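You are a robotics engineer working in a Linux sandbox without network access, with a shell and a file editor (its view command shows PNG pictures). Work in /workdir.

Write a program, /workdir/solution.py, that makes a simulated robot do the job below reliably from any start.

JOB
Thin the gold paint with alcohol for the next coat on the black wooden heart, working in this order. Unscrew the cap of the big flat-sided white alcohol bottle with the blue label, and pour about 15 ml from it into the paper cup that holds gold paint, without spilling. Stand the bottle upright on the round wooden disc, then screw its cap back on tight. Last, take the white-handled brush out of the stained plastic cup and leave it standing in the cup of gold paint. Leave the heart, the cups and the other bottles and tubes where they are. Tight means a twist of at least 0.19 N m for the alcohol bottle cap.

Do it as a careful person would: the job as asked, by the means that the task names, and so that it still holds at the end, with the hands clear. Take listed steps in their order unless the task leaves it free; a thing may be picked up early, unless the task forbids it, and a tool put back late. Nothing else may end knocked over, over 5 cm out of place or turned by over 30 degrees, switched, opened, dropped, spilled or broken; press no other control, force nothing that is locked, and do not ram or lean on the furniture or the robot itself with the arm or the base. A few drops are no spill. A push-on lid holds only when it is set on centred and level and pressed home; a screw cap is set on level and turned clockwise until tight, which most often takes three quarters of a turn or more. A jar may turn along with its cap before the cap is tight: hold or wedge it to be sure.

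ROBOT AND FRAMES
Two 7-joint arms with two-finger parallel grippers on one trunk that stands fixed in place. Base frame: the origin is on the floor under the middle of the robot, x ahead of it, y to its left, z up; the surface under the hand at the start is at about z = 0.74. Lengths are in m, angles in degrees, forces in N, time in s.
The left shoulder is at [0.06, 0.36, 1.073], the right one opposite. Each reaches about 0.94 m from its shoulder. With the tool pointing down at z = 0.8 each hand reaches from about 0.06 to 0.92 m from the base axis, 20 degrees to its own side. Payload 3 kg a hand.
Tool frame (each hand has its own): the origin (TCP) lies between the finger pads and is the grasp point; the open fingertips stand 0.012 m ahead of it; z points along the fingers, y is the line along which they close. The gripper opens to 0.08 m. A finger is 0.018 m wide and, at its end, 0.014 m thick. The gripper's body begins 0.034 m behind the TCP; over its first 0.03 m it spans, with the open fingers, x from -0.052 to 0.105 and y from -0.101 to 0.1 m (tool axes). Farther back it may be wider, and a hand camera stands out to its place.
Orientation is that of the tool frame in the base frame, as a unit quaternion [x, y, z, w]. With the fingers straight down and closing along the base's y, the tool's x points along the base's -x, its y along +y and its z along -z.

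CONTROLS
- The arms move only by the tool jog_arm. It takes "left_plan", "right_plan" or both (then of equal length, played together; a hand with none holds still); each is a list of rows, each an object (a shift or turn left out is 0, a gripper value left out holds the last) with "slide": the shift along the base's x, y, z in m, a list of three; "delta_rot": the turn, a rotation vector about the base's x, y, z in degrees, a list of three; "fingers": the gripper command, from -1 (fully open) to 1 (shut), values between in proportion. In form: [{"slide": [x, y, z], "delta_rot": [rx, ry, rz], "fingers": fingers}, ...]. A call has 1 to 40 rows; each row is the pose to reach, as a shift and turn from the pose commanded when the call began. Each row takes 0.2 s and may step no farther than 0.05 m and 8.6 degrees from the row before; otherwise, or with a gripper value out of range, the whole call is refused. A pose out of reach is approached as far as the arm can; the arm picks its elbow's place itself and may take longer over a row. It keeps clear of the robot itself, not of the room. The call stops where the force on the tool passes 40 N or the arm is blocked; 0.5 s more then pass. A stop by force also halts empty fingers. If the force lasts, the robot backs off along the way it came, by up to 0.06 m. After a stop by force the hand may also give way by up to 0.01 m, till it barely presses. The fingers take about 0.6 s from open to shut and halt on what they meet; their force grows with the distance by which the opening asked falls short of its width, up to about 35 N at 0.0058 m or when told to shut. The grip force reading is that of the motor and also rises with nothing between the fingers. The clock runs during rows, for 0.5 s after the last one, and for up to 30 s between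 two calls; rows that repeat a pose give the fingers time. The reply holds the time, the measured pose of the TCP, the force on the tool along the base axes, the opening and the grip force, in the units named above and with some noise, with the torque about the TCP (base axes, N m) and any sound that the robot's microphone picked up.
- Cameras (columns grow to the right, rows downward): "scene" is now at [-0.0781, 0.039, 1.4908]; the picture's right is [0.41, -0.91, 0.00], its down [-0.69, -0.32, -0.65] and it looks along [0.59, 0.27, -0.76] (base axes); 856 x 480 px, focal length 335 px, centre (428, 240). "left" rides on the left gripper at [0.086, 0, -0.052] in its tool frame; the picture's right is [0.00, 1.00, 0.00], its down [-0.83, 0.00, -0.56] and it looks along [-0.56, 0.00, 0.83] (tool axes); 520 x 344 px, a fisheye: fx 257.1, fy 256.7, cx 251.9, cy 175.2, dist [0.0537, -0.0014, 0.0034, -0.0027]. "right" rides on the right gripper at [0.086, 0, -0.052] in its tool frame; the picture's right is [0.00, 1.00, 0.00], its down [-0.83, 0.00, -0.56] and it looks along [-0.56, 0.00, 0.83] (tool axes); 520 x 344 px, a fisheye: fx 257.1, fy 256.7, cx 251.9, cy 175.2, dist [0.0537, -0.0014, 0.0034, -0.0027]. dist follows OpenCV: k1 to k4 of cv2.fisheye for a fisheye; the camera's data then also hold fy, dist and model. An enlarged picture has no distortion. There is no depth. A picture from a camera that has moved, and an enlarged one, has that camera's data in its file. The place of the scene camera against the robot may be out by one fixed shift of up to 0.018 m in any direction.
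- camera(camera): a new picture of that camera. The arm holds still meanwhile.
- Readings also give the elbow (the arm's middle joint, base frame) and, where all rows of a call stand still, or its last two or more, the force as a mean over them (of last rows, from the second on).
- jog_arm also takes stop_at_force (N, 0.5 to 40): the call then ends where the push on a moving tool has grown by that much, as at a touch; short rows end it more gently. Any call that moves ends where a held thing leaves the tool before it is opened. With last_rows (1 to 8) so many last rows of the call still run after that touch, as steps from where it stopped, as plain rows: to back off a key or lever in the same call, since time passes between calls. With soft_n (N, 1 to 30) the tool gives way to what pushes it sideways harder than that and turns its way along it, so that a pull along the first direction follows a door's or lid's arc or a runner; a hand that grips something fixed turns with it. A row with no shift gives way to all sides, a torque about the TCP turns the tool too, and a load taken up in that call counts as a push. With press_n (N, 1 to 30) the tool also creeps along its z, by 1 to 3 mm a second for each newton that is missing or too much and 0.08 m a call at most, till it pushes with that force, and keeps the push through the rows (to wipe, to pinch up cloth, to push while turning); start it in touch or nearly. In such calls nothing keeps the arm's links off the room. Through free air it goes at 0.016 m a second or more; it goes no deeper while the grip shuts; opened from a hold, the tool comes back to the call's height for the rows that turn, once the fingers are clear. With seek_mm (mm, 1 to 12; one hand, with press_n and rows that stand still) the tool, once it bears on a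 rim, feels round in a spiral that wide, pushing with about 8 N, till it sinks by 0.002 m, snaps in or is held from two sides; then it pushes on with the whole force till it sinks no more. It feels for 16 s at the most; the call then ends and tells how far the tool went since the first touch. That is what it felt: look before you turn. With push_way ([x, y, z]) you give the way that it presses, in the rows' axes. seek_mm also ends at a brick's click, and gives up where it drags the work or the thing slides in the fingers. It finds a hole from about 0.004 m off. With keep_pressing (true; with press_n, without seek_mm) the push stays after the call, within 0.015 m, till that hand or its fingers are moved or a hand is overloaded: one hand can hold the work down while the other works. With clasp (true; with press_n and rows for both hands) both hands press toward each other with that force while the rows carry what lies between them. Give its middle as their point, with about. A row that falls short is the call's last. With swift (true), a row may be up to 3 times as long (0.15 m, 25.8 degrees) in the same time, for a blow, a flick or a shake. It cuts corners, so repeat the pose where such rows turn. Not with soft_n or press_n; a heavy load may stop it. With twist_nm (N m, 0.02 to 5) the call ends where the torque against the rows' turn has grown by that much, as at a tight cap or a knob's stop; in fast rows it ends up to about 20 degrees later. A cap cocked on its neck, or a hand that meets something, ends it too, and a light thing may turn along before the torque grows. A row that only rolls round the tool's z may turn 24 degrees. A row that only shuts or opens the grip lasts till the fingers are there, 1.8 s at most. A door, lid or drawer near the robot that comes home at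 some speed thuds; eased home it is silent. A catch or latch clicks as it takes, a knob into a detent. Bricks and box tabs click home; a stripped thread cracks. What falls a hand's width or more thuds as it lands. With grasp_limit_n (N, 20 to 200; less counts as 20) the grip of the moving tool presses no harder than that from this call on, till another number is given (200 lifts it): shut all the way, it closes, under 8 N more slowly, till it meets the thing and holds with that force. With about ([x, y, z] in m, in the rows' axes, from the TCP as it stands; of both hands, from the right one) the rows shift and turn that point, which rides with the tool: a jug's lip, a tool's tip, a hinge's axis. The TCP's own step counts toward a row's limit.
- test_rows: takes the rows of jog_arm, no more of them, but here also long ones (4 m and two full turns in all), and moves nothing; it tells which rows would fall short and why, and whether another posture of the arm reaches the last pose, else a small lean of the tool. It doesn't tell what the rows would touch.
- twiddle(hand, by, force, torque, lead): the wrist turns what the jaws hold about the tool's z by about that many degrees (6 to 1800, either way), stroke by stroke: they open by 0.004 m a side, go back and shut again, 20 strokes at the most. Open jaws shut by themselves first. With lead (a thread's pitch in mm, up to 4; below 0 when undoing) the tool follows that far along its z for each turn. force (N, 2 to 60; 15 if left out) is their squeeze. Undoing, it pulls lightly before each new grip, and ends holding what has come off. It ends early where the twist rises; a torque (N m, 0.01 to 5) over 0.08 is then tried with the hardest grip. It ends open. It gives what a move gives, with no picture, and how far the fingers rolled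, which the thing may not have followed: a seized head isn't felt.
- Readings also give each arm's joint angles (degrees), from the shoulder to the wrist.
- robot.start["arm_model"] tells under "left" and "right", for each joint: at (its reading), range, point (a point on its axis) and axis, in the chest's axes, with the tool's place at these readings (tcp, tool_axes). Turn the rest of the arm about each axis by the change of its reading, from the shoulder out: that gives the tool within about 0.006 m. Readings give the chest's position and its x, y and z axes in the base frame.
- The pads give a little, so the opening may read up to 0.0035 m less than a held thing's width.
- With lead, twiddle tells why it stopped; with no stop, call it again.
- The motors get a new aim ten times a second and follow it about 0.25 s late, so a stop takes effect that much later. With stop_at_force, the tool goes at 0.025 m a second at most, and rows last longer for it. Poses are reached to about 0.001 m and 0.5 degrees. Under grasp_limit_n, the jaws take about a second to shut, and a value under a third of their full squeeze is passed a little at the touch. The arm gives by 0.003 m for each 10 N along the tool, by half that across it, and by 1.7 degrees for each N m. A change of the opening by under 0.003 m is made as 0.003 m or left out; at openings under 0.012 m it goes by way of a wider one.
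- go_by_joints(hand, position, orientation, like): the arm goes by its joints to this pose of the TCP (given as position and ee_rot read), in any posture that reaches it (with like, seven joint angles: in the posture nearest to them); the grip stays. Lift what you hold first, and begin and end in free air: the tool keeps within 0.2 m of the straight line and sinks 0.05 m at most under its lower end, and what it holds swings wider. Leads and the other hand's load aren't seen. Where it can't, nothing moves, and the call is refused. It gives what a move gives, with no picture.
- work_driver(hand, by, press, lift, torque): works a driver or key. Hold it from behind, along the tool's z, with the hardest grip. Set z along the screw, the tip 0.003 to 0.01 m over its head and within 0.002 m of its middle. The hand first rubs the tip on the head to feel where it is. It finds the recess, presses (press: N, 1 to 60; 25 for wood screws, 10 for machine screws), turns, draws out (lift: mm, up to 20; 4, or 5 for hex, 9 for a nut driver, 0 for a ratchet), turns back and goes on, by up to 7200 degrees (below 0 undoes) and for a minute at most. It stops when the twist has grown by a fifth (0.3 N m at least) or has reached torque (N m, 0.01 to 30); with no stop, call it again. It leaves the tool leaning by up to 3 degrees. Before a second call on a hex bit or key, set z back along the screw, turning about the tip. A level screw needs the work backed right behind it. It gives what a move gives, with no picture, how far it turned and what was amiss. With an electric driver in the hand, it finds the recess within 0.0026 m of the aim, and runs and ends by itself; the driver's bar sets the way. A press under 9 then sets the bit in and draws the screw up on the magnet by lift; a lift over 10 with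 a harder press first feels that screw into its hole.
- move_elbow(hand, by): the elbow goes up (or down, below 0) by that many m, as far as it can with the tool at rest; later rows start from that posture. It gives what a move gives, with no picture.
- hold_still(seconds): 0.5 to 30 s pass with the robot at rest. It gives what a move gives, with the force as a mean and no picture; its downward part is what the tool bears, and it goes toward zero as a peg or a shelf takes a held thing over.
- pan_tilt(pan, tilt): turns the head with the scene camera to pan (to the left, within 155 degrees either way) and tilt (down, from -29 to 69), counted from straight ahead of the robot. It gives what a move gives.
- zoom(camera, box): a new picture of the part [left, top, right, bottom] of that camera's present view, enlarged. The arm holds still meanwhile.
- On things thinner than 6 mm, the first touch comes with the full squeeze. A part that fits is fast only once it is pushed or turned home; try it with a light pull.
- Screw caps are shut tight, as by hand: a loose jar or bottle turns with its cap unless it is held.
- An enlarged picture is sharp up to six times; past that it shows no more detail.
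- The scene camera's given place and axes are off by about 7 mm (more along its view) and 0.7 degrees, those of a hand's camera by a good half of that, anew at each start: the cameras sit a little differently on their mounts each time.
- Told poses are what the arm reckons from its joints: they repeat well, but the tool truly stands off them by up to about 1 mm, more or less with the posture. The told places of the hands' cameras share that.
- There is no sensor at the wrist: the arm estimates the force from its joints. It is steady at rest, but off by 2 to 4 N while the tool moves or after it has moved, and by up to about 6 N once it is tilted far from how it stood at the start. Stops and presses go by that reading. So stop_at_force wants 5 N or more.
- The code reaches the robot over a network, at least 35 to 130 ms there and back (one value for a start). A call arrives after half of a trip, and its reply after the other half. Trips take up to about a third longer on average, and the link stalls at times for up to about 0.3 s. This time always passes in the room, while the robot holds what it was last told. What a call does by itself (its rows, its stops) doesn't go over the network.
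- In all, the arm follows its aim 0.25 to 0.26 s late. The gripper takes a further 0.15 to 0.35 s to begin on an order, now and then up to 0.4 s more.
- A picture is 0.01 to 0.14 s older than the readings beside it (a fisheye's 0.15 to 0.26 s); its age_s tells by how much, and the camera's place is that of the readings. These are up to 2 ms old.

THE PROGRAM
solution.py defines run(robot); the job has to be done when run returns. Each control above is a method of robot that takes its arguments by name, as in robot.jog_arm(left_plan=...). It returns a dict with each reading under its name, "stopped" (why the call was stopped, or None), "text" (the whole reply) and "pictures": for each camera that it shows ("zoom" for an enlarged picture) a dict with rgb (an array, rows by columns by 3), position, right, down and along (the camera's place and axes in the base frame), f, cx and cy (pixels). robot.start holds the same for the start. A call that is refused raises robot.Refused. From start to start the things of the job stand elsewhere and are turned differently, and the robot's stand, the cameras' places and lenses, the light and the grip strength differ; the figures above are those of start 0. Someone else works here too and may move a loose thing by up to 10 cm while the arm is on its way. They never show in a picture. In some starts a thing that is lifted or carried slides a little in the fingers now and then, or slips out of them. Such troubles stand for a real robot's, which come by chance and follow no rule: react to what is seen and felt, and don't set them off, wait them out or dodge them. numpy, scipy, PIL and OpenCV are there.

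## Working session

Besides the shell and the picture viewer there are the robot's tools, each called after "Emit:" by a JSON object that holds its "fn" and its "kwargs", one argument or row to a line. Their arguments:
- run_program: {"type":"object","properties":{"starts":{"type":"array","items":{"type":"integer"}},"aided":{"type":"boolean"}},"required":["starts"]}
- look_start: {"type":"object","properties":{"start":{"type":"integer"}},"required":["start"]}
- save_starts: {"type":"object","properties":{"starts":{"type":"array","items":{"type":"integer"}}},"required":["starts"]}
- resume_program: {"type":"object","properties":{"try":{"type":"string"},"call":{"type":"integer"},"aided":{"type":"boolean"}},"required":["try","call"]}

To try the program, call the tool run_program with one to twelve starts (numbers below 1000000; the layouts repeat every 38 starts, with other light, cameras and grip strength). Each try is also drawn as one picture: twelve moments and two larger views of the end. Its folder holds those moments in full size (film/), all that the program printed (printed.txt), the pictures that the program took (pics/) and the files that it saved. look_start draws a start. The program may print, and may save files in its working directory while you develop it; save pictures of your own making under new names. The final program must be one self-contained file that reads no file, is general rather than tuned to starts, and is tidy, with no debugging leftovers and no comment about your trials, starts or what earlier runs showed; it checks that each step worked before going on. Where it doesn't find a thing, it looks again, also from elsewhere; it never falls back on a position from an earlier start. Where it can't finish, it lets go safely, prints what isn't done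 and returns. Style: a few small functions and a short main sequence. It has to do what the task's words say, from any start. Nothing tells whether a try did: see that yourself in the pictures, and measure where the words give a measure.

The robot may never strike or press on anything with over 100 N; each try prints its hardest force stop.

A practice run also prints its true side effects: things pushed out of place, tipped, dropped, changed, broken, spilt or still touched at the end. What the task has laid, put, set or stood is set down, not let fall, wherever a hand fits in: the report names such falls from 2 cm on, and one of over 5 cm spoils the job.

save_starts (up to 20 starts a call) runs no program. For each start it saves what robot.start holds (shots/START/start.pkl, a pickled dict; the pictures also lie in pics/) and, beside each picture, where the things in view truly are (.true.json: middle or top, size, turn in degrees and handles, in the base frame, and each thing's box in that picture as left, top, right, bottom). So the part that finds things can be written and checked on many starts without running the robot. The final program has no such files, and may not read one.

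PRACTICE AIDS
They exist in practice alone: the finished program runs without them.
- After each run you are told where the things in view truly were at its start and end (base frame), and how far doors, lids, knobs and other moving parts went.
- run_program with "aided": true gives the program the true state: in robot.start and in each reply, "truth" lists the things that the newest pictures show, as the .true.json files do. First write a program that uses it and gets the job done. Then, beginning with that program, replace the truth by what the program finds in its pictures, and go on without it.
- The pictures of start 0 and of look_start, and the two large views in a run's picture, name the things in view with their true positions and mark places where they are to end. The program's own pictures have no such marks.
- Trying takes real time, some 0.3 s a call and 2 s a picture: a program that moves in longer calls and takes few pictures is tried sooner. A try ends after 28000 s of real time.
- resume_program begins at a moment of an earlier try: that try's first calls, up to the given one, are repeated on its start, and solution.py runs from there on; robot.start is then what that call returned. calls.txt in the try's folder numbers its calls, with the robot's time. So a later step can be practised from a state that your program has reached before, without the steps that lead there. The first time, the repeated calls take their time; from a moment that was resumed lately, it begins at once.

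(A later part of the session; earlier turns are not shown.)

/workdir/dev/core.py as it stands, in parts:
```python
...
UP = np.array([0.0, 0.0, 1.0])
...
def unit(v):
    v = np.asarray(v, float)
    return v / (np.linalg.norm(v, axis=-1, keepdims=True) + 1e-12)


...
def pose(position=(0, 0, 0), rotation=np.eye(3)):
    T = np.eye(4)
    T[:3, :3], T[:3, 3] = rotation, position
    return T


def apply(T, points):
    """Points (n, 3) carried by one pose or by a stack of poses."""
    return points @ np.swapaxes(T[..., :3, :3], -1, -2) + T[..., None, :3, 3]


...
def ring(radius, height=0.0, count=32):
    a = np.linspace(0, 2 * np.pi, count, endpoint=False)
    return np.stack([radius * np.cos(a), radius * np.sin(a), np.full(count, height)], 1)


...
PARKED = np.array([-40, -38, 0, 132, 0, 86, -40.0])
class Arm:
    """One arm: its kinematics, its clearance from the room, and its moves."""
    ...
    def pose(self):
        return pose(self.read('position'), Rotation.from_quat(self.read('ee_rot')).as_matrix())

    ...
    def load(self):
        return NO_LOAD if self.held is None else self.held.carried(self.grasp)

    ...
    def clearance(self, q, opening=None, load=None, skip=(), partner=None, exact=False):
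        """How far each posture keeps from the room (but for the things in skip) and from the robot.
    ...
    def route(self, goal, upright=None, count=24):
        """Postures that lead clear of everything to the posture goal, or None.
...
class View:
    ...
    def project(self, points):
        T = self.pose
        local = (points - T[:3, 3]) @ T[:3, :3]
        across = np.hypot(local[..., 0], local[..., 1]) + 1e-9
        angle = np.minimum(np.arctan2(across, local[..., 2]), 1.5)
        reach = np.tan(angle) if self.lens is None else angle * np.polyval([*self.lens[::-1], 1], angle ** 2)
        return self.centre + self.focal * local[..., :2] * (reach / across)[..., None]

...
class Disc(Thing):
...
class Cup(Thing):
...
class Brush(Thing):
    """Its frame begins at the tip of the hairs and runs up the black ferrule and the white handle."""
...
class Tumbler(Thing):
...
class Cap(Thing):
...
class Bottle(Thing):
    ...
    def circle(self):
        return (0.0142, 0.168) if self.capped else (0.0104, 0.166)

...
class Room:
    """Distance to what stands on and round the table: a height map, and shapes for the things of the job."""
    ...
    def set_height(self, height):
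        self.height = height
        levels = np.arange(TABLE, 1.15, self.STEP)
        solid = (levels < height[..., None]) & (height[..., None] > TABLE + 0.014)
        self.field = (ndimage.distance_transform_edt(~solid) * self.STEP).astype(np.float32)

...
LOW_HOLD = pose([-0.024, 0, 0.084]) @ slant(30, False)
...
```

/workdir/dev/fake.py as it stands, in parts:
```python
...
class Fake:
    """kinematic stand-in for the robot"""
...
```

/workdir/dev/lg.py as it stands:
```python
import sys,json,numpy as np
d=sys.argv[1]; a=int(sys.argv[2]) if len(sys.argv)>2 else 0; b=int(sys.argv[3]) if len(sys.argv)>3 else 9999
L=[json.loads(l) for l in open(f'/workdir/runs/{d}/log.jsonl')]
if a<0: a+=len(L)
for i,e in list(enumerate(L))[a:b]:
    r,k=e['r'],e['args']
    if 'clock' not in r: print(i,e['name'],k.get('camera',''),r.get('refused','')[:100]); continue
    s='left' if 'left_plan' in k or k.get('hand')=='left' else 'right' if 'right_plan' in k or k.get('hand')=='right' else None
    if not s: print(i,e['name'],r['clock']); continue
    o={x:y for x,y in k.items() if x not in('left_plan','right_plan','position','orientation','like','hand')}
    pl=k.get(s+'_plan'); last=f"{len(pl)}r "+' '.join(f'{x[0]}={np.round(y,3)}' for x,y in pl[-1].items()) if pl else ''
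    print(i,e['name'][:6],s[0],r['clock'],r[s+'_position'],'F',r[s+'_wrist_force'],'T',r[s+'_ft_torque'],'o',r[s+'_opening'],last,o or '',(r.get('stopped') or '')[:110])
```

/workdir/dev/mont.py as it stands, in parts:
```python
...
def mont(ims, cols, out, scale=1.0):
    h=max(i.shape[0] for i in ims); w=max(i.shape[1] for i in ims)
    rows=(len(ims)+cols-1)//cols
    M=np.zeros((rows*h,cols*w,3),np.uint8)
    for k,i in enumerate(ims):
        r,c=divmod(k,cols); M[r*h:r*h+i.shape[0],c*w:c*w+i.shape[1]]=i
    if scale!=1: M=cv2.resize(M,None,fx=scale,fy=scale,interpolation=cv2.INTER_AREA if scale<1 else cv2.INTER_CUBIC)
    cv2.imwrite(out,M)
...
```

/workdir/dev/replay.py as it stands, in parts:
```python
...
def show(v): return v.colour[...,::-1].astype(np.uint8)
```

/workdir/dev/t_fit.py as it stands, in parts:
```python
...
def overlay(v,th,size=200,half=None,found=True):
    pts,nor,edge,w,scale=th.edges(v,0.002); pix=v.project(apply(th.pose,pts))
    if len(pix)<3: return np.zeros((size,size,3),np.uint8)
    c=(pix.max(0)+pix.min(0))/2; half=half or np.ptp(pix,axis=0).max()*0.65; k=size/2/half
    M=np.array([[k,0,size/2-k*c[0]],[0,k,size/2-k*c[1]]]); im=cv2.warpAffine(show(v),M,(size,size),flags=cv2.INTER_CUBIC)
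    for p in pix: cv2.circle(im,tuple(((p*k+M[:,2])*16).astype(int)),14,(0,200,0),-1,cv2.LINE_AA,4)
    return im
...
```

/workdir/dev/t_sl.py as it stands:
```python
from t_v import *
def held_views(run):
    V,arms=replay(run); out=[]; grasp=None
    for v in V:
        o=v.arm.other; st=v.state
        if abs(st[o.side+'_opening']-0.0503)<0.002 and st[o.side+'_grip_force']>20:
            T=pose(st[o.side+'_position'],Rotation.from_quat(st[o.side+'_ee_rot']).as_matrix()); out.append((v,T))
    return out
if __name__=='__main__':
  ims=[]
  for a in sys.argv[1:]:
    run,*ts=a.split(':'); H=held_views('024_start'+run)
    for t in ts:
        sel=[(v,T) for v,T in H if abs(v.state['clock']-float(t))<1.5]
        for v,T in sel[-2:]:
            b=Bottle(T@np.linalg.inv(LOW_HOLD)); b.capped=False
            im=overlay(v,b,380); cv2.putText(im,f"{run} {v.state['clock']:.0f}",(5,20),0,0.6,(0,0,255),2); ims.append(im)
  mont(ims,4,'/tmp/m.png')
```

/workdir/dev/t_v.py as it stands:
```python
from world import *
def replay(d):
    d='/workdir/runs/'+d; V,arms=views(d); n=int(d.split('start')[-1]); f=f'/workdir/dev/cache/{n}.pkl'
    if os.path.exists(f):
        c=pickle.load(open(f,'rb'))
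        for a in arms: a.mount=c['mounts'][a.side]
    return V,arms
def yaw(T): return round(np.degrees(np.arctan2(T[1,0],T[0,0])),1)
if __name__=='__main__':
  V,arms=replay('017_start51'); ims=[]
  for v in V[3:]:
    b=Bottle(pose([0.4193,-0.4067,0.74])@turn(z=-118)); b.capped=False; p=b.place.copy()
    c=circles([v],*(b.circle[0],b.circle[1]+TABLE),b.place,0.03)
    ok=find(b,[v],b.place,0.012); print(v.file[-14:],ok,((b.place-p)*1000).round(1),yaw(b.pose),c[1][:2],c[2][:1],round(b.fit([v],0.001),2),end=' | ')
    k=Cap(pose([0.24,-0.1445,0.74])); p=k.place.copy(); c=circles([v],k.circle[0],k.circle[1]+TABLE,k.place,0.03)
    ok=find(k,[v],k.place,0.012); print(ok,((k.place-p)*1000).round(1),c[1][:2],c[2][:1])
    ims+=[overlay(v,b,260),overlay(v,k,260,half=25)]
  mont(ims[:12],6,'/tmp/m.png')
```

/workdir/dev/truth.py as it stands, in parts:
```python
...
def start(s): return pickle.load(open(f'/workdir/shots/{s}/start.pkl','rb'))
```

View /tmp/m.png

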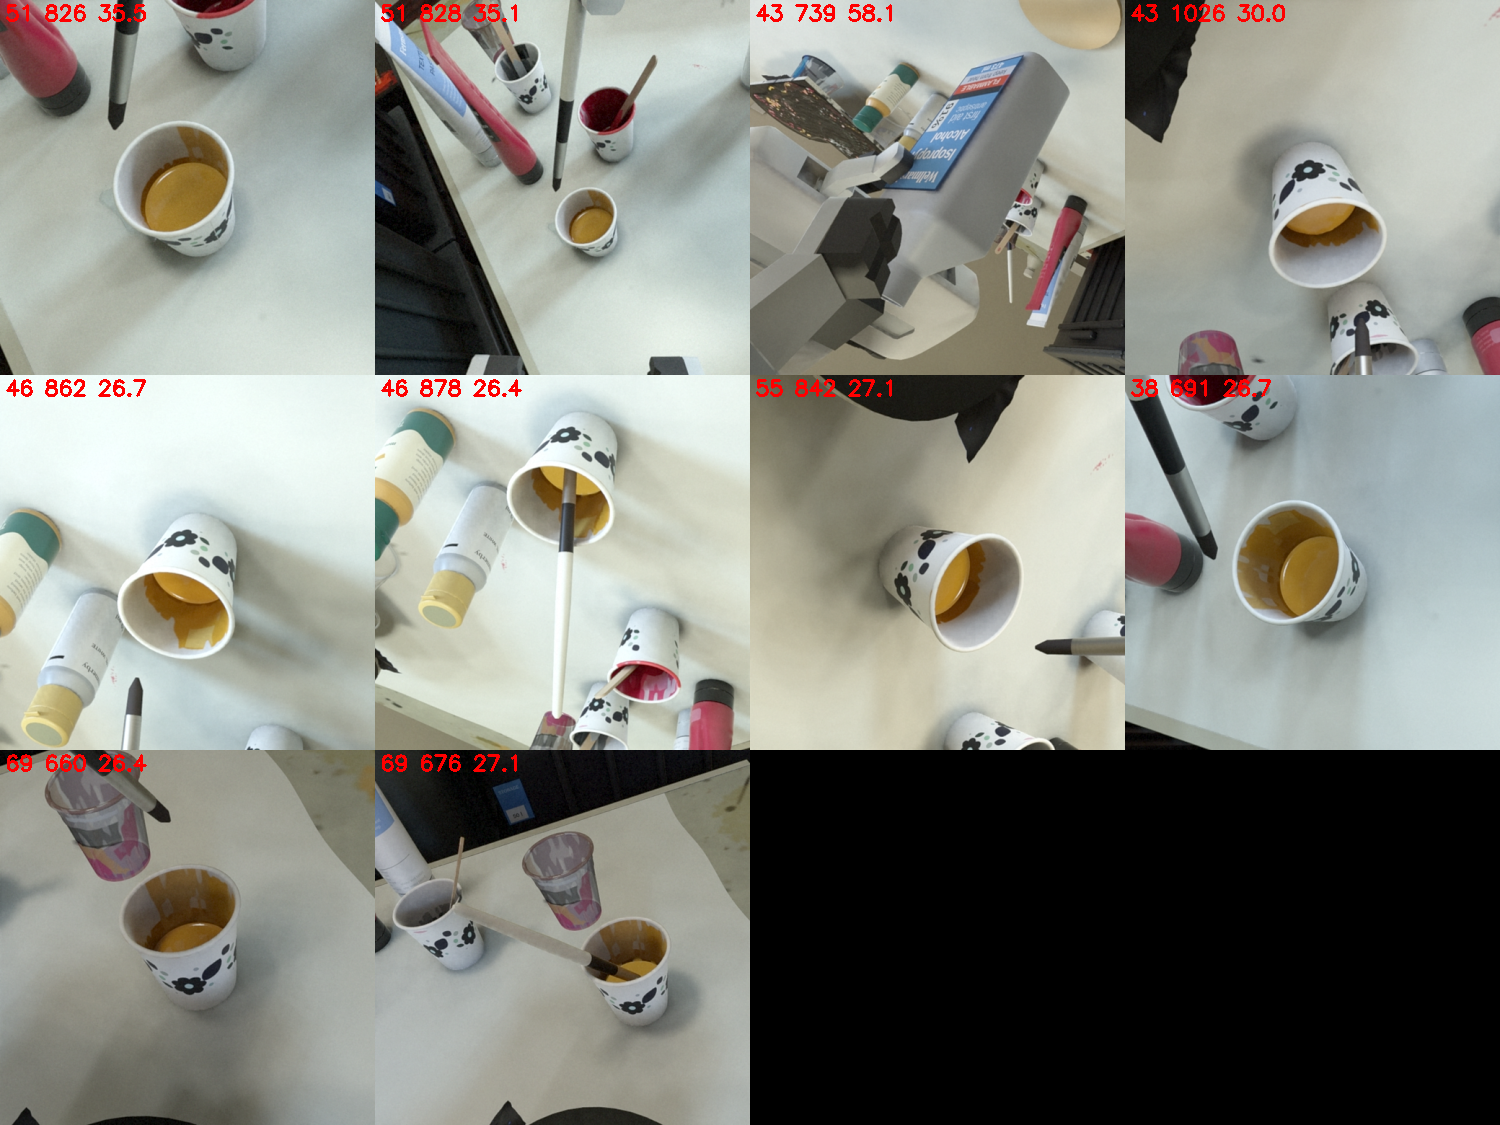

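```bash
cd /workdir; cat > dev/t_lip.py <<'EOF'
from t_sl import *
ims=[]
for run in sys.argv[1:]:
    s=pickle.load(open(f'/workdir/runs/{run}/snap_3.pkl','rb')); cup=Cup(s['things'][2]['pose']); t1=s['state']['clock']
    H=[(v,T) for v,T in held_views(run) if v.state['clock']<t1]
    sel=[(v,T) for v,T in H if v.lens is None and np.linalg.norm(v.project(cup.top-0.01*UP)-np.array(v.grey.shape[::-1])/2)>25]
    v,T=sel[-1]
    b=Bottle(T@np.linalg.inv(LOW_HOLD)); b.capped=False
    rim=apply(b.pose,ring(0.0104,0.166)); lip=rim[rim[:,2].argmin()]
    print(run,'lip-cup',((lip-cup.top)*1000).round(1),'toward cam',unit((v.eye-cup.top)[:2]).round(2),'tilt',np.degrees(np.arccos(b.pose[2,2])).round(1))
    ims.append(overlay(v,b,500))
mont(ims,3,'/tmp/m.png')
EOF
/tmp/py t_lip.py 024_start{51,43,46,55,38,69}
```

```text
024_start51 lip-cup [ 1.8  6.5 55.1] toward cam [0.41 0.91] tilt 77.7
024_start43 lip-cup [19.4 -1.8 37.7] toward cam [0.72 0.69] tilt 92.8
024_start46 lip-cup [-0.4 -0.4 38.2] toward cam [0.26 0.97] tilt 79.2
024_start55 lip-cup [ 3.8 -7.4 56.8] toward cam [-0.44  0.9 ] tilt 74.7
024_start38 lip-cup [ 0.4  2.  47.8] toward cam [0.11 0.99] tilt 77.8
024_start69 lip-cup [  7.9 -14.4  36.9] toward cam [ 0.25 -0.97] tilt 85.9
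```

View /tmp/m.png

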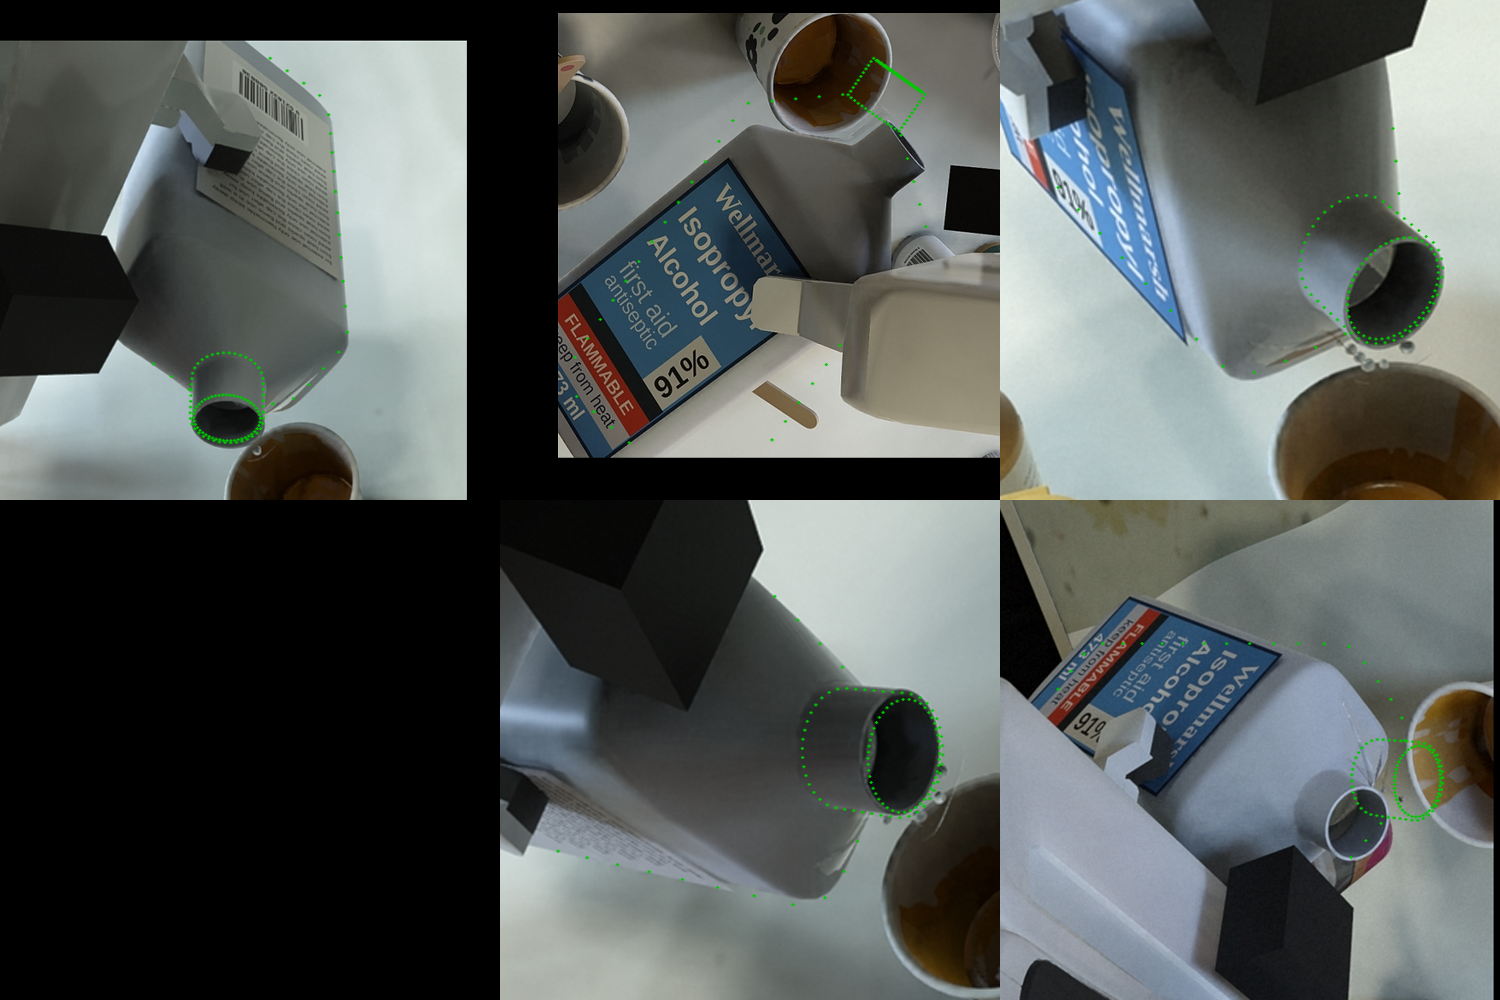

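```bash
cd /workdir; for r in runs/019_* runs/020_* runs/022_* runs/023_*; do echo "== $r"; grep -v "^truly" $r/printed.txt | cut -c1-600 | head -8; done
```

```text
== runs/019_start43
opened t 256.9 bottle [ 0.4407 -0.288   0.74  ] 101 cap [ 0.312 -0.174  0.74 ] disc [ 0.2609 -0.0138  0.74  ]
   truth {'name': 'alcohol bottle', 'centre': [0.442, -0.289, 0.823], 'yaw': -80.0, 'tilt': 0, 'foot_top_z': [0.74, 0.906]}
   truth {'name': 'round blank', 'centre': [0.261, -0.014, 0.743], 'yaw': -50.0, 'tilt': 0, 'foot_top_z': [0.74, 0.746]}
   truth {'name': 'alcohol bottle cap', 'centre': [0.312, -0.175, 0.747], 'yaw': 113.0, 'tilt': 0, 'foot_top_z': [0.74, 0.755]}
taken t 279.6 bottle [ 0.4411 -0.289   0.8193] -82 cap [ 0.312 -0.174  0.74 ] disc [ 0.2609 -0.0138  0.74  ]
   truth {'name': 'alcohol bottle', 'centre': [0.441, -0.289, 0.903], 'yaw': -79.0, 'tilt': 0, 'foot_top_z': [0.82, 0.986]}
   truth {'name': 'round blank', 'centre': [0.261, -0.014, 0.743], 'yaw': -50.0, 'tilt': 0, 'foot_top_z': [0.74, 0.746]}
   truth {'name': 'alcohol bottle cap', 'centre': [0.312, -0.175, 0.747], 'yaw': 113.0, 'tilt': 0, 'foot_top_z': [0.74, 0.755]}
== runs/019_start51
opened t 286.1 bottle [ 0.4154 -0.2802  0.74  ] 104 cap [0.36  0.054 0.74 ] disc [ 0.3508 -0.15    0.74  ]
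   truth {'name': 'alcohol bottle', 'centre': [0.412, -0.282, 0.823], 'yaw': -80.0, 'tilt': 0, 'foot_top_z': [0.74, 0.906]}
   truth {'name': 'round blank', 'centre': [0.35, -0.15, 0.743], 'yaw': -14.0, 'tilt': 0, 'foot_top_z': [0.74, 0.746]}
   truth {'name': 'alcohol bottle cap', 'centre': [0.358, 0.055, 0.747], 'yaw': 42.0, 'tilt': 0, 'foot_top_z': [0.74, 0.755]}
taken t 311.0 bottle [ 0.4093 -0.285   0.8235] -85 cap [0.36  0.054 0.74 ] disc [ 0.3508 -0.15    0.74  ]
   truth {'name': 'alcohol bottle', 'centre': [0.411, -0.282, 0.903], 'yaw': -80.0, 'tilt': 0, 'foot_top_z': [0.82, 0.986]}
   truth {'name': 'round blank', 'centre': [0.35, -0.15, 0.743], 'yaw': -14.0, 'tilt': 0, 'foot_top_z': [0.74, 0.746]}
   truth {'name': 'alcohol bottle cap', 'centre': [0.358, 0.055, 0.747], 'yaw': 42.0, 'tilt': 0, 'foot_top_z': [0.74, 0.755]}
== runs/019_start55
opened t 252.6 bottle [0.6457 0.0545 0.74  ] 120 cap [0.66 0.18 0.74] disc [ 0.9109 -0.3597  0.74  ]
   truth {'name': 'alcohol bottle', 'centre': [0.641, 0.058, 0.823], 'yaw': 121.0, 'tilt': 0, 'foot_top_z': [0.74, 0.906]}
   truth {'name': 'round blank', 'centre': [0.91, -0.36, 0.743], 'yaw': 123.0, 'tilt': 0, 'foot_top_z': [0.74, 0.746]}
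   truth {'name': 'alcohol bottle cap', 'centre': [0.661, 0.179, 0.747], 'yaw': -43.0, 'tilt': 0, 'foot_top_z': [0.74, 0.755]}
   truth {'name': 'alcohol sprayer trigger', 'centre': [0.285, 0.244, 0.92], 'handles': [[0.285, 0.238, 0.915]], 'moves': 'turns', 'axis': [1.0, 0.0, 0.0], 'pivot': [0.285, 0.249, 0.943], 'now': -0.0, 'shut_open': [0.0, 20.0]}
   truth {'name': 'alcohol sprayer', 'centre': [0.285, 0.275, 0.852], 'yaw': 90.0, 'tilt': 0, 'foot_top_z': [0.74, 0.965]}
solution.py:925: RuntimeWarning: divide by zero encountered in divide
  return grid[peaks][order], strength[peaks][order], (within[peaks][:, 3:] / within[peaks][:, :1])[order]
== runs/020_start51
span 80.00000000000001
0.6667416 [ 0.3602 -0.1538  0.746 ]
over cap [0.359, -0.154, 0.937] 31.0 0 b [0.36, -0.153, 0.829] -85.0 z 0.9429 F [-0.3 -0.7  0. ] T [-0.04  0.1  -0.06] 0.028
True 0.0039000000000000146
down cap [0.359, -0.153, 0.912] 31.0 0 b [0.36, -0.153, 0.829] -85.0 z 0.9174 F [ 0.9  0.4 -0.9] T [-0.03  0.   -0.05] 0.028
0 turned -80.2 False cap [0.36, -0.153, 0.911] -49.0 0 b [0.36, -0.153, 0.829] -85.0 z 0.9166 F [-0.4  0.  -0.2] T [ 0.02  0.14 -0.02] 0.028
1 turned -80.0 False cap [0.36, -0.153, 0.91] -129.0 0 b [0.36, -0.153, 0.829] -85.0 z 0.9149 F [-1.7 -0.3 -0.6] T [ 0.08  0.   -0.05] 0.028
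2 turned -80.1 False cap [0.36, -0.153, 0.91] 151.0 0 b [0.36, -0.153, 0.829] -85.0 z 0.9145 F [-2.  -0.3 -1.5] T [-0.08 -0.04 -0.06] 0.028
== runs/022_start43
[1 t=8] < open_bottle steady over_cap t=118> Trouble: the bottle has been moved.
< open_bottle steady over_cap t=163> Trouble: the bottle has been moved.
< open_bottle steady over_cap t=212> Trouble: the bottle has been moved.
< open_bottle steady over_cap t=252> Trouble: the bottle has been moved.
Not done: unscrew the cap; pour 15 ml into the gold paint; stand the bottle on the disc; screw the cap on; stand the brush in the gold paint
== runs/022_start46
[1 t=8] [2 t=260] slid alcoh 3 t=348; dose right [110.   0.] paint 11.5 tilt 88 h 0.031 [-0.3  3.2  5.1  6.1  6.4  6.7  7.1 -3.1 14.6] [3 t=371] slid alcoh 4 t=399; [4 t=434] screwed 435 two [5 t=606] < move_brush approach t=716> Trouble: the stained cup with the brush does not stay in its place.
< move_brush approach t=830> Trouble: the stained cup with the brush does not stay in its place.
< move_brush approach t=939> Trouble: the stained cup with the brush does not stay in its place.
< move_brush approach t=1054> Trouble: the stained cup with the brush does not stay in its place.
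Not done: stand the brush in the gold paint
rest 22.9
== runs/022_start51
[1 t=8] < open_bottle steady over_cap t=119> Trouble: the bottle has been moved.
< open_bottle steady over_cap t=163> Trouble: the bottle has been moved.
< open_bottle steady over_cap t=214> Trouble: the bottle has been moved.
< open_bottle steady over_cap t=265> Trouble: the bottle has been moved.
Not done: unscrew the cap; pour 15 ml into the gold paint; stand the bottle on the disc; screw the cap on; stand the brush in the gold paint
== runs/022_start55
[1 t=9] [2 t=259] slid alcoh 3 t=352; slid alcoh 4 t=365; slid alcoh 4 t=372; dose right [120.  60.] paint 10.9 tilt 87 h 0.049 [ 0.   1.6  0.   0.   0.   0.3  0.   0.   0.3  0.3  0.   0.3  0.   0.   0.   0.   0.   0.3  0.   0.3  0.   0.3  0.   0.3 -0.9  6.4  6.7  8.3  4.4 16.9] [3 t=392] slid alcoh 4 t=420; [4 t=460] < close_bottle screw_on screw_on t=515> Trouble: the fingers miss the cap.
< close_bottle over_cap t=551> Trouble: the bottle has been moved.
< close_bottle screw_on screw_on t=584> Trouble: the fingers miss the cap.
< close_bottle over_cap t=621> Trouble: the bottle has been moved.
Not done: screw the cap on; stand the brush in the gold paint
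rest 22.0
== runs/023_start55
start [ 0.91   -0.3611  0.9192] F [-0.5 -0.2  0.6] T 0.06 cap [0.911, -0.36, 0.912] -57.0 b 45.0 1 123.0
0 False [ 0.9121 -0.3612  0.9182] F [-1.7 -0.4 29.4] T 0.07 cap [0.913, -0.361, 0.911] -97.0 b 45.0 0 122.0
 eased [ 0.9099 -0.3611  0.9186] F [0.9 0.7 3.9] T 0.09
 back [ 0.9096 -0.3613  0.9195] F [-0.2  1.   0.3] T 0.15
1 False [ 0.9116 -0.3607  0.9186] F [-0.4 -2.  30.8] T 0.02 cap [0.912, -0.361, 0.911] -137.0 b 44.0 0 122.0
 eased [ 0.9095 -0.361   0.9192] F [1.3 0.5 3.9] T -0.07
 back [ 0.9099 -0.3617  0.9189] F [-0.4  1.4  0.8] T 0.1
2 False [ 0.9121 -0.3612  0.9183] F [-1.7 -0.4 29.8] T 0.22 cap [0.912, -0.361, 0.91] -177.0 b 44.0 0 122.0
```

```bash
cd /workdir; cat > dev/t_st.py <<'EOF'
from t_v import *
ims=[]
for run,a,b in (('022_start46',340,366),('022_start55',375,388)):
    V,arms=replay(run); s=pickle.load(open(f'/workdir/runs/{run}/snap_3.pkl','rb')); cup=Cup(s['things'][2]['pose'])
    sel=[v for v in V if v.lens is None and a<v.state['clock']<b and np.linalg.norm(v.project(cup.top-0.01*UP)-np.array(v.grey.shape[::-1])/2)<40][-6:]
    for v in sel:
        im=(255*(show(v)/255)**0.7).astype(np.uint8); k=500/im.shape[0]; im=cv2.resize(im,(500,500),interpolation=cv2.INTER_CUBIC)
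        for z in np.arange(-0.04,0.041,0.01): cv2.circle(im,tuple((v.project(cup.top+z*UP)*k).astype(int)),2 if abs(z)>1e-4 else 4,(0,200,0),-1)
        cv2.putText(im,f"{run[-2:]} {v.state['clock']:.1f}",(5,20),0,0.7,(0,0,255),2); ims.append(im)
mont(ims,4,'/tmp/m.png',0.8)
EOF
/tmp/py t_st.py
```

```text
(no output)
```

View /tmp/m.png

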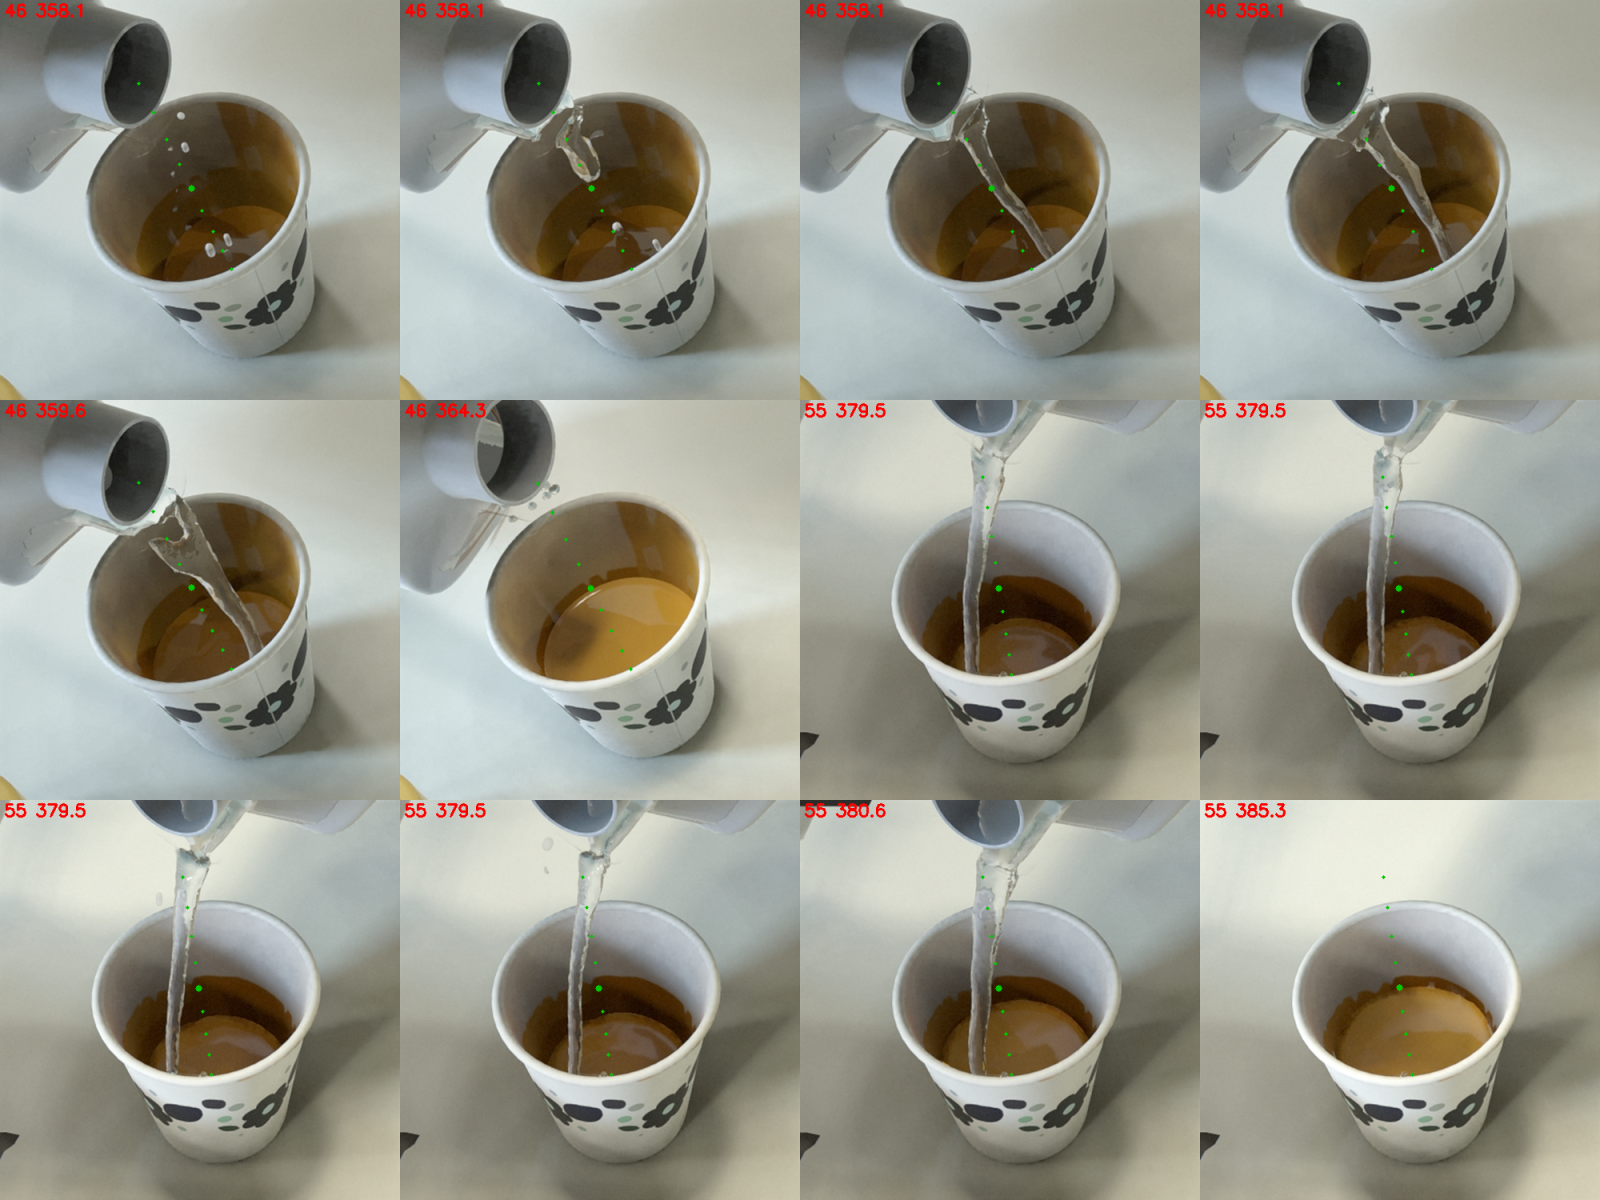

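```bash
cd /workdir; python3 - <<'EOF'
import json,numpy as np,glob
np.set_printoptions(precision=3,suppress=True,linewidth=170)
for d in sorted(glob.glob('/workdir/runs/0[12]*')):
    try: L=[json.loads(l) for l in open(d+'/log.jsonl')]
    except: continue
    st={}
    for i,e in enumerate(L):
        if 'refused' in e['r'] and e['name']=='go_by_joints':
            h=e['args']['hand']; o='left' if h=='right' else 'right'
            print(d[-11:],i,st['clock'],h,'from',np.round(st[h+'_joint angles']),np.array(st[h+'_position']),'to',np.round(e['args']['like']),np.array(e['args']['position']),'other',np.round(st[o+'_joint angles']),e['r']['refused'][:30])
        st.update(e['r'])
EOF
python3 dev/lg.py 024_start55 -12 | cut -c1-200; python3 -c "
import pickle;s=pickle.load(open('/workdir/shots/0/start.pkl','rb'));print(s['arm_model']['left']['range'],s['arm_model']['right']['range'])"
```

```text
019_start43 165 326.9 right from [-65.  54.  82. 160. -78.  55. -30.] [ 0.316 -0.167  0.821] to [-69.  59.  80. 163. -89.  58. -29.] [ 0.312 -0.174  0.814] other [-38. -38.  -1. 132.  -1.  86. -39.] it found no way there; nothing
019_start43 167 328.1 right from [-67.  55.  83. 161. -85.  55. -19.] [ 0.327 -0.165  0.825] to [-69.  59.  80. 163. -89.  58. -14.] [ 0.312 -0.174  0.814] other [-38. -38.  -1. 132.  -1.  86. -39.] it found no way there; nothing
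019_start43 168 328.1 right from [-67.  55.  83. 161. -85.  55. -19.] [ 0.327 -0.165  0.825] to [-69.  59.  80. 163. -89.  58.   1.] [ 0.312 -0.174  0.813] other [-38. -38.  -1. 132.  -1.  86. -39.] it found no way there; nothing
019_start43 169 328.1 right from [-67.  55.  83. 161. -85.  55. -19.] [ 0.327 -0.165  0.825] to [-69.  59.  80. 162. -88.  57. -83.] [ 0.316 -0.173  0.815] other [-38. -38.  -1. 132.  -1.  86. -39.] it found no way there; nothing
019_start43 170 328.1 right from [-67.  55.  83. 161. -85.  55. -19.] [ 0.327 -0.165  0.825] to [ -69.   59.   80.  163.  -89.   58. -104.] [ 0.312 -0.174  0.813] other [-38. -38.  -1. 132.  -1.  86. -39.] it found no way there; nothing
019_start43 172 330.0 right from [-68.  55.  84. 160. -86.  56.  17.] [ 0.341 -0.165  0.834] to [-69.  59.  80. 163. -89.  58.  46.] [ 0.312 -0.174  0.814] other [-38. -38.  -1. 132.  -1.  86. -39.] it found no way there; nothing
019_start43 176 333.2 right from [-70.  55.  80. 154. -90.  57.  47.] [ 0.406 -0.204  0.824] to [-69.  59.  80. 163. -89.  57.  61.] [ 0.312 -0.174  0.814] other [-38. -38.  -1. 132.  -1.  86. -39.] it found no way there; nothing
019_start43 179 338.9 right from [ -70.   51.   81.  160.  -88.   51. -129.] [ 0.352 -0.19   0.819] to [ -67.   52.   80.  163.  -86.   51. -164.] [ 0.312 -0.174  0.813] other [-38. -38.  -1. 132.  -1.  86. -39.] it found no way there; nothing
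024_start43 256 467.3 left from [ 84. -31.  10. 129.  -8. 100.  -9.] [0.067 0.039 1.191] to [118.  -6.  -0. 126. -37.  99. -25.] [-0.002 -0.041  1.099] other [  47.   10.    0.  126.   21.   83. -158.] it found no way there; nothing
024_start43 257 467.3 left from [ 84. -31.  10. 129.  -8. 100.  -9.] [0.067 0.039 1.191] to [107. -10.   4. 128. -42.  83. -96.] [ 0.027 -0.091  1.112] other [  47.   10.    0.  126.   21.   83. -158.] it found no way there; nothing
024_start43 261 471.4 left from [ 93. -24.   8. 122. -23.  85.  62.] [ 0.05  -0.064  1.228] to [108. -16.   0. 129. -19.  84.  87.] [-0.004 -0.05   1.113] other [  47.   10.    0.  126.   21.   83. -158.] it found no way there; nothing
024_start43 263 473.7 left from [ 63. -32.  30. 131.  -9.  75.   6.] [ 0.067 -0.049  1.188] to [ 40. -42.  50. 136.   3.  70. -42.] [ 0.065 -0.051  1.146] other [  47.   10.    0.  126.   21.   83. -158.] it found no way there; nothing
024_start43 433 794.5 right from [ -1.  12.  32. 139. 130. -10.  14.] [ 0.468 -0.202  0.868] to [-18.  -6.  17. 140.  71.  33.  -9.] [ 0.594 -0.33   1.027] other [-38. -38.  -1. 132.  -1.  86. -39.] it found no way there; nothing
024_start43 434 794.5 right from [ -1.  12.  32. 139. 130. -10.  14.] [ 0.468 -0.202  0.868] to [-18.  -3.  16. 136.  73.  38. -11.] [ 0.61  -0.32   1.028] other [-38. -38.  -1. 132.  -1.  86. -39.] it found no way there; nothing
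024_start43 436 796.1 right from [ -1.  12.  32. 139. 130. -11.  14.] [ 0.468 -0.202  0.868] to [-36.  23.  15. 130.  63.  11.  10.] [ 0.577 -0.591  0.84 ] other [-38. -38.  -2. 132.  -1.  86. -39.] it found no way there; nothing
498 zoom left 
499 hold_still 842.8
500 camera left 
501 zoom left 
502 jog_ar r 844.0 [0.5369, -0.2954, 0.949] F [-0.6, -0.2, 2.4] T [0.15, -0.06, 0.15] o 0.0054 2r s=[-0.002  0.    -0.01 ] d=[-1.647 -3.683  2.387]  
503 jog_ar r 847.8 [0.5372, -0.2945, 0.8622] F [-1.2, -0.7, 10.9] T [-0.1, 0.18, 0.21] o 0.0054 16r s=[-0.001  0.    -0.091] d=[-0.044 -0.49   0.088]  
504 jog_ar r 849.6 [0.5371, -0.2946, 0.8621] F [-0.9, -1.5, 0.8] T [0.12, 0.02, 0.18] o 0.0344 1r f=0.15  
505 jog_ar r 851.4 [0.535, -0.2761, 0.9234] F [-0.3, -0.6, -0.1] T [-0.21, 0.11, 0.06] o 0.0344 6r s=[-0.001  0.019  0.065] d=[0. 0. 0.]  
506 jog_ar r 853.3 [0.5352, -0.2759, 0.9232] F [-0.3, -0.4, -0.3] T [-0.24, 0.11, 0.06] o 0.0594 1r f=-0.485  
507 jog_ar r 855.2 [0.5352, -0.2759, 0.9232] F [-0.4, -0.5, -0.2] T [-0.21, 0.09, 0.06] o 0.08 1r f=-1.0  
508 jog_ar r 856.7 [0.5352, -0.2759, 0.9232] F [-0.4, -0.5, -0.2] T [-0.22, 0.11, 0.07] o 0.08 1r f=-1.0  
509 jog_ar r 858.1 [0.5352, -0.2759, 0.9232] F [-0.3, -0.4, -0.1] T [-0.22, 0.11, 0.05] o 0.08 1r f=-1.0  
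[[-164.0, 164.0], [-99.0, 99.0], [-164.0, 164.0], [6.0, 174.0], [-164.0, 164.0], [-33.0, 179.0], [-209.0, 119.0]] [[-164.0, 164.0], [-99.0, 99.0], [-164.0, 164.0], [6.0, 174.0], [-164.0, 164.0], [-33.0, 179.0], [-209.0, 119.0]]
```

```bash
cd /workdir; cat > dev/t_snap.py <<'EOF'
from t_v import *
import fake
def restore(run,tag,upto=None):
    """arms (on a kinematic fake) and things at snapshot tag, with the robot's state after log entry upto"""
    n=int(run.split('start')[-1]); s=pickle.load(open(f'/workdir/runs/{run}/snap_{tag}.pkl','rb')); robot=fake.Fake(n%38)
    robot.st.update(s['state'])
    if upto is not None:
        for e in [json.loads(l) for l in open(f'/workdir/runs/{run}/log.jsonl')][:upto]: robot.st.update({k:v for k,v in e['r'].items() if k!='refused'})
    state=dict(robot.st); room=Room(); arms=[Arm(robot,state,side,room) for side in('right','left')]; arms[0].other,arms[1].other=arms[::-1]
    brush=Brush(); things=[Bottle(),Cap(),Cup(),Disc(),brush,Tumbler(brush)]
    room.things=[things[i] for i in s['inroom']]; room.points,room.white,room.paper,room.known,h=s['room']; room.set_height(h)
    for t,v in zip(things,s['things']): vars(t).update({a:b for a,b in v.items() if a!='brush'})
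    for a,(i,g,m) in zip(arms,s['held']): a.held=None if i is None else things[i]; a.grasp=g; a.mount=m
    return arms,things
if __name__=='__main__':
    arms,things=restore('024_start55',5,506)
    things[4].pose=things[2].pose@things[2].rest
    for a in arms:
        print(a.side,a.joints,a.pose[:3,3],a.clearance(np.array([a.joints,PARKED])),[a.route(PARKED) is not None for _ in range(3)])
EOF
/tmp/py t_snap.py
```

```text
right [ 16.2   6.4   1.5 134.5 -36.1  52.5  66.4] [ 0.535  -0.2761  0.9234] [ 0.0272 -0.0082] [False, False, False]
left [ 55.9  39.8  23.4  85.7 -61.9  65.7  19.5] [ 0.3598 -0.307   0.9513] [0.0186 0.078 ] [False, False, False]
```

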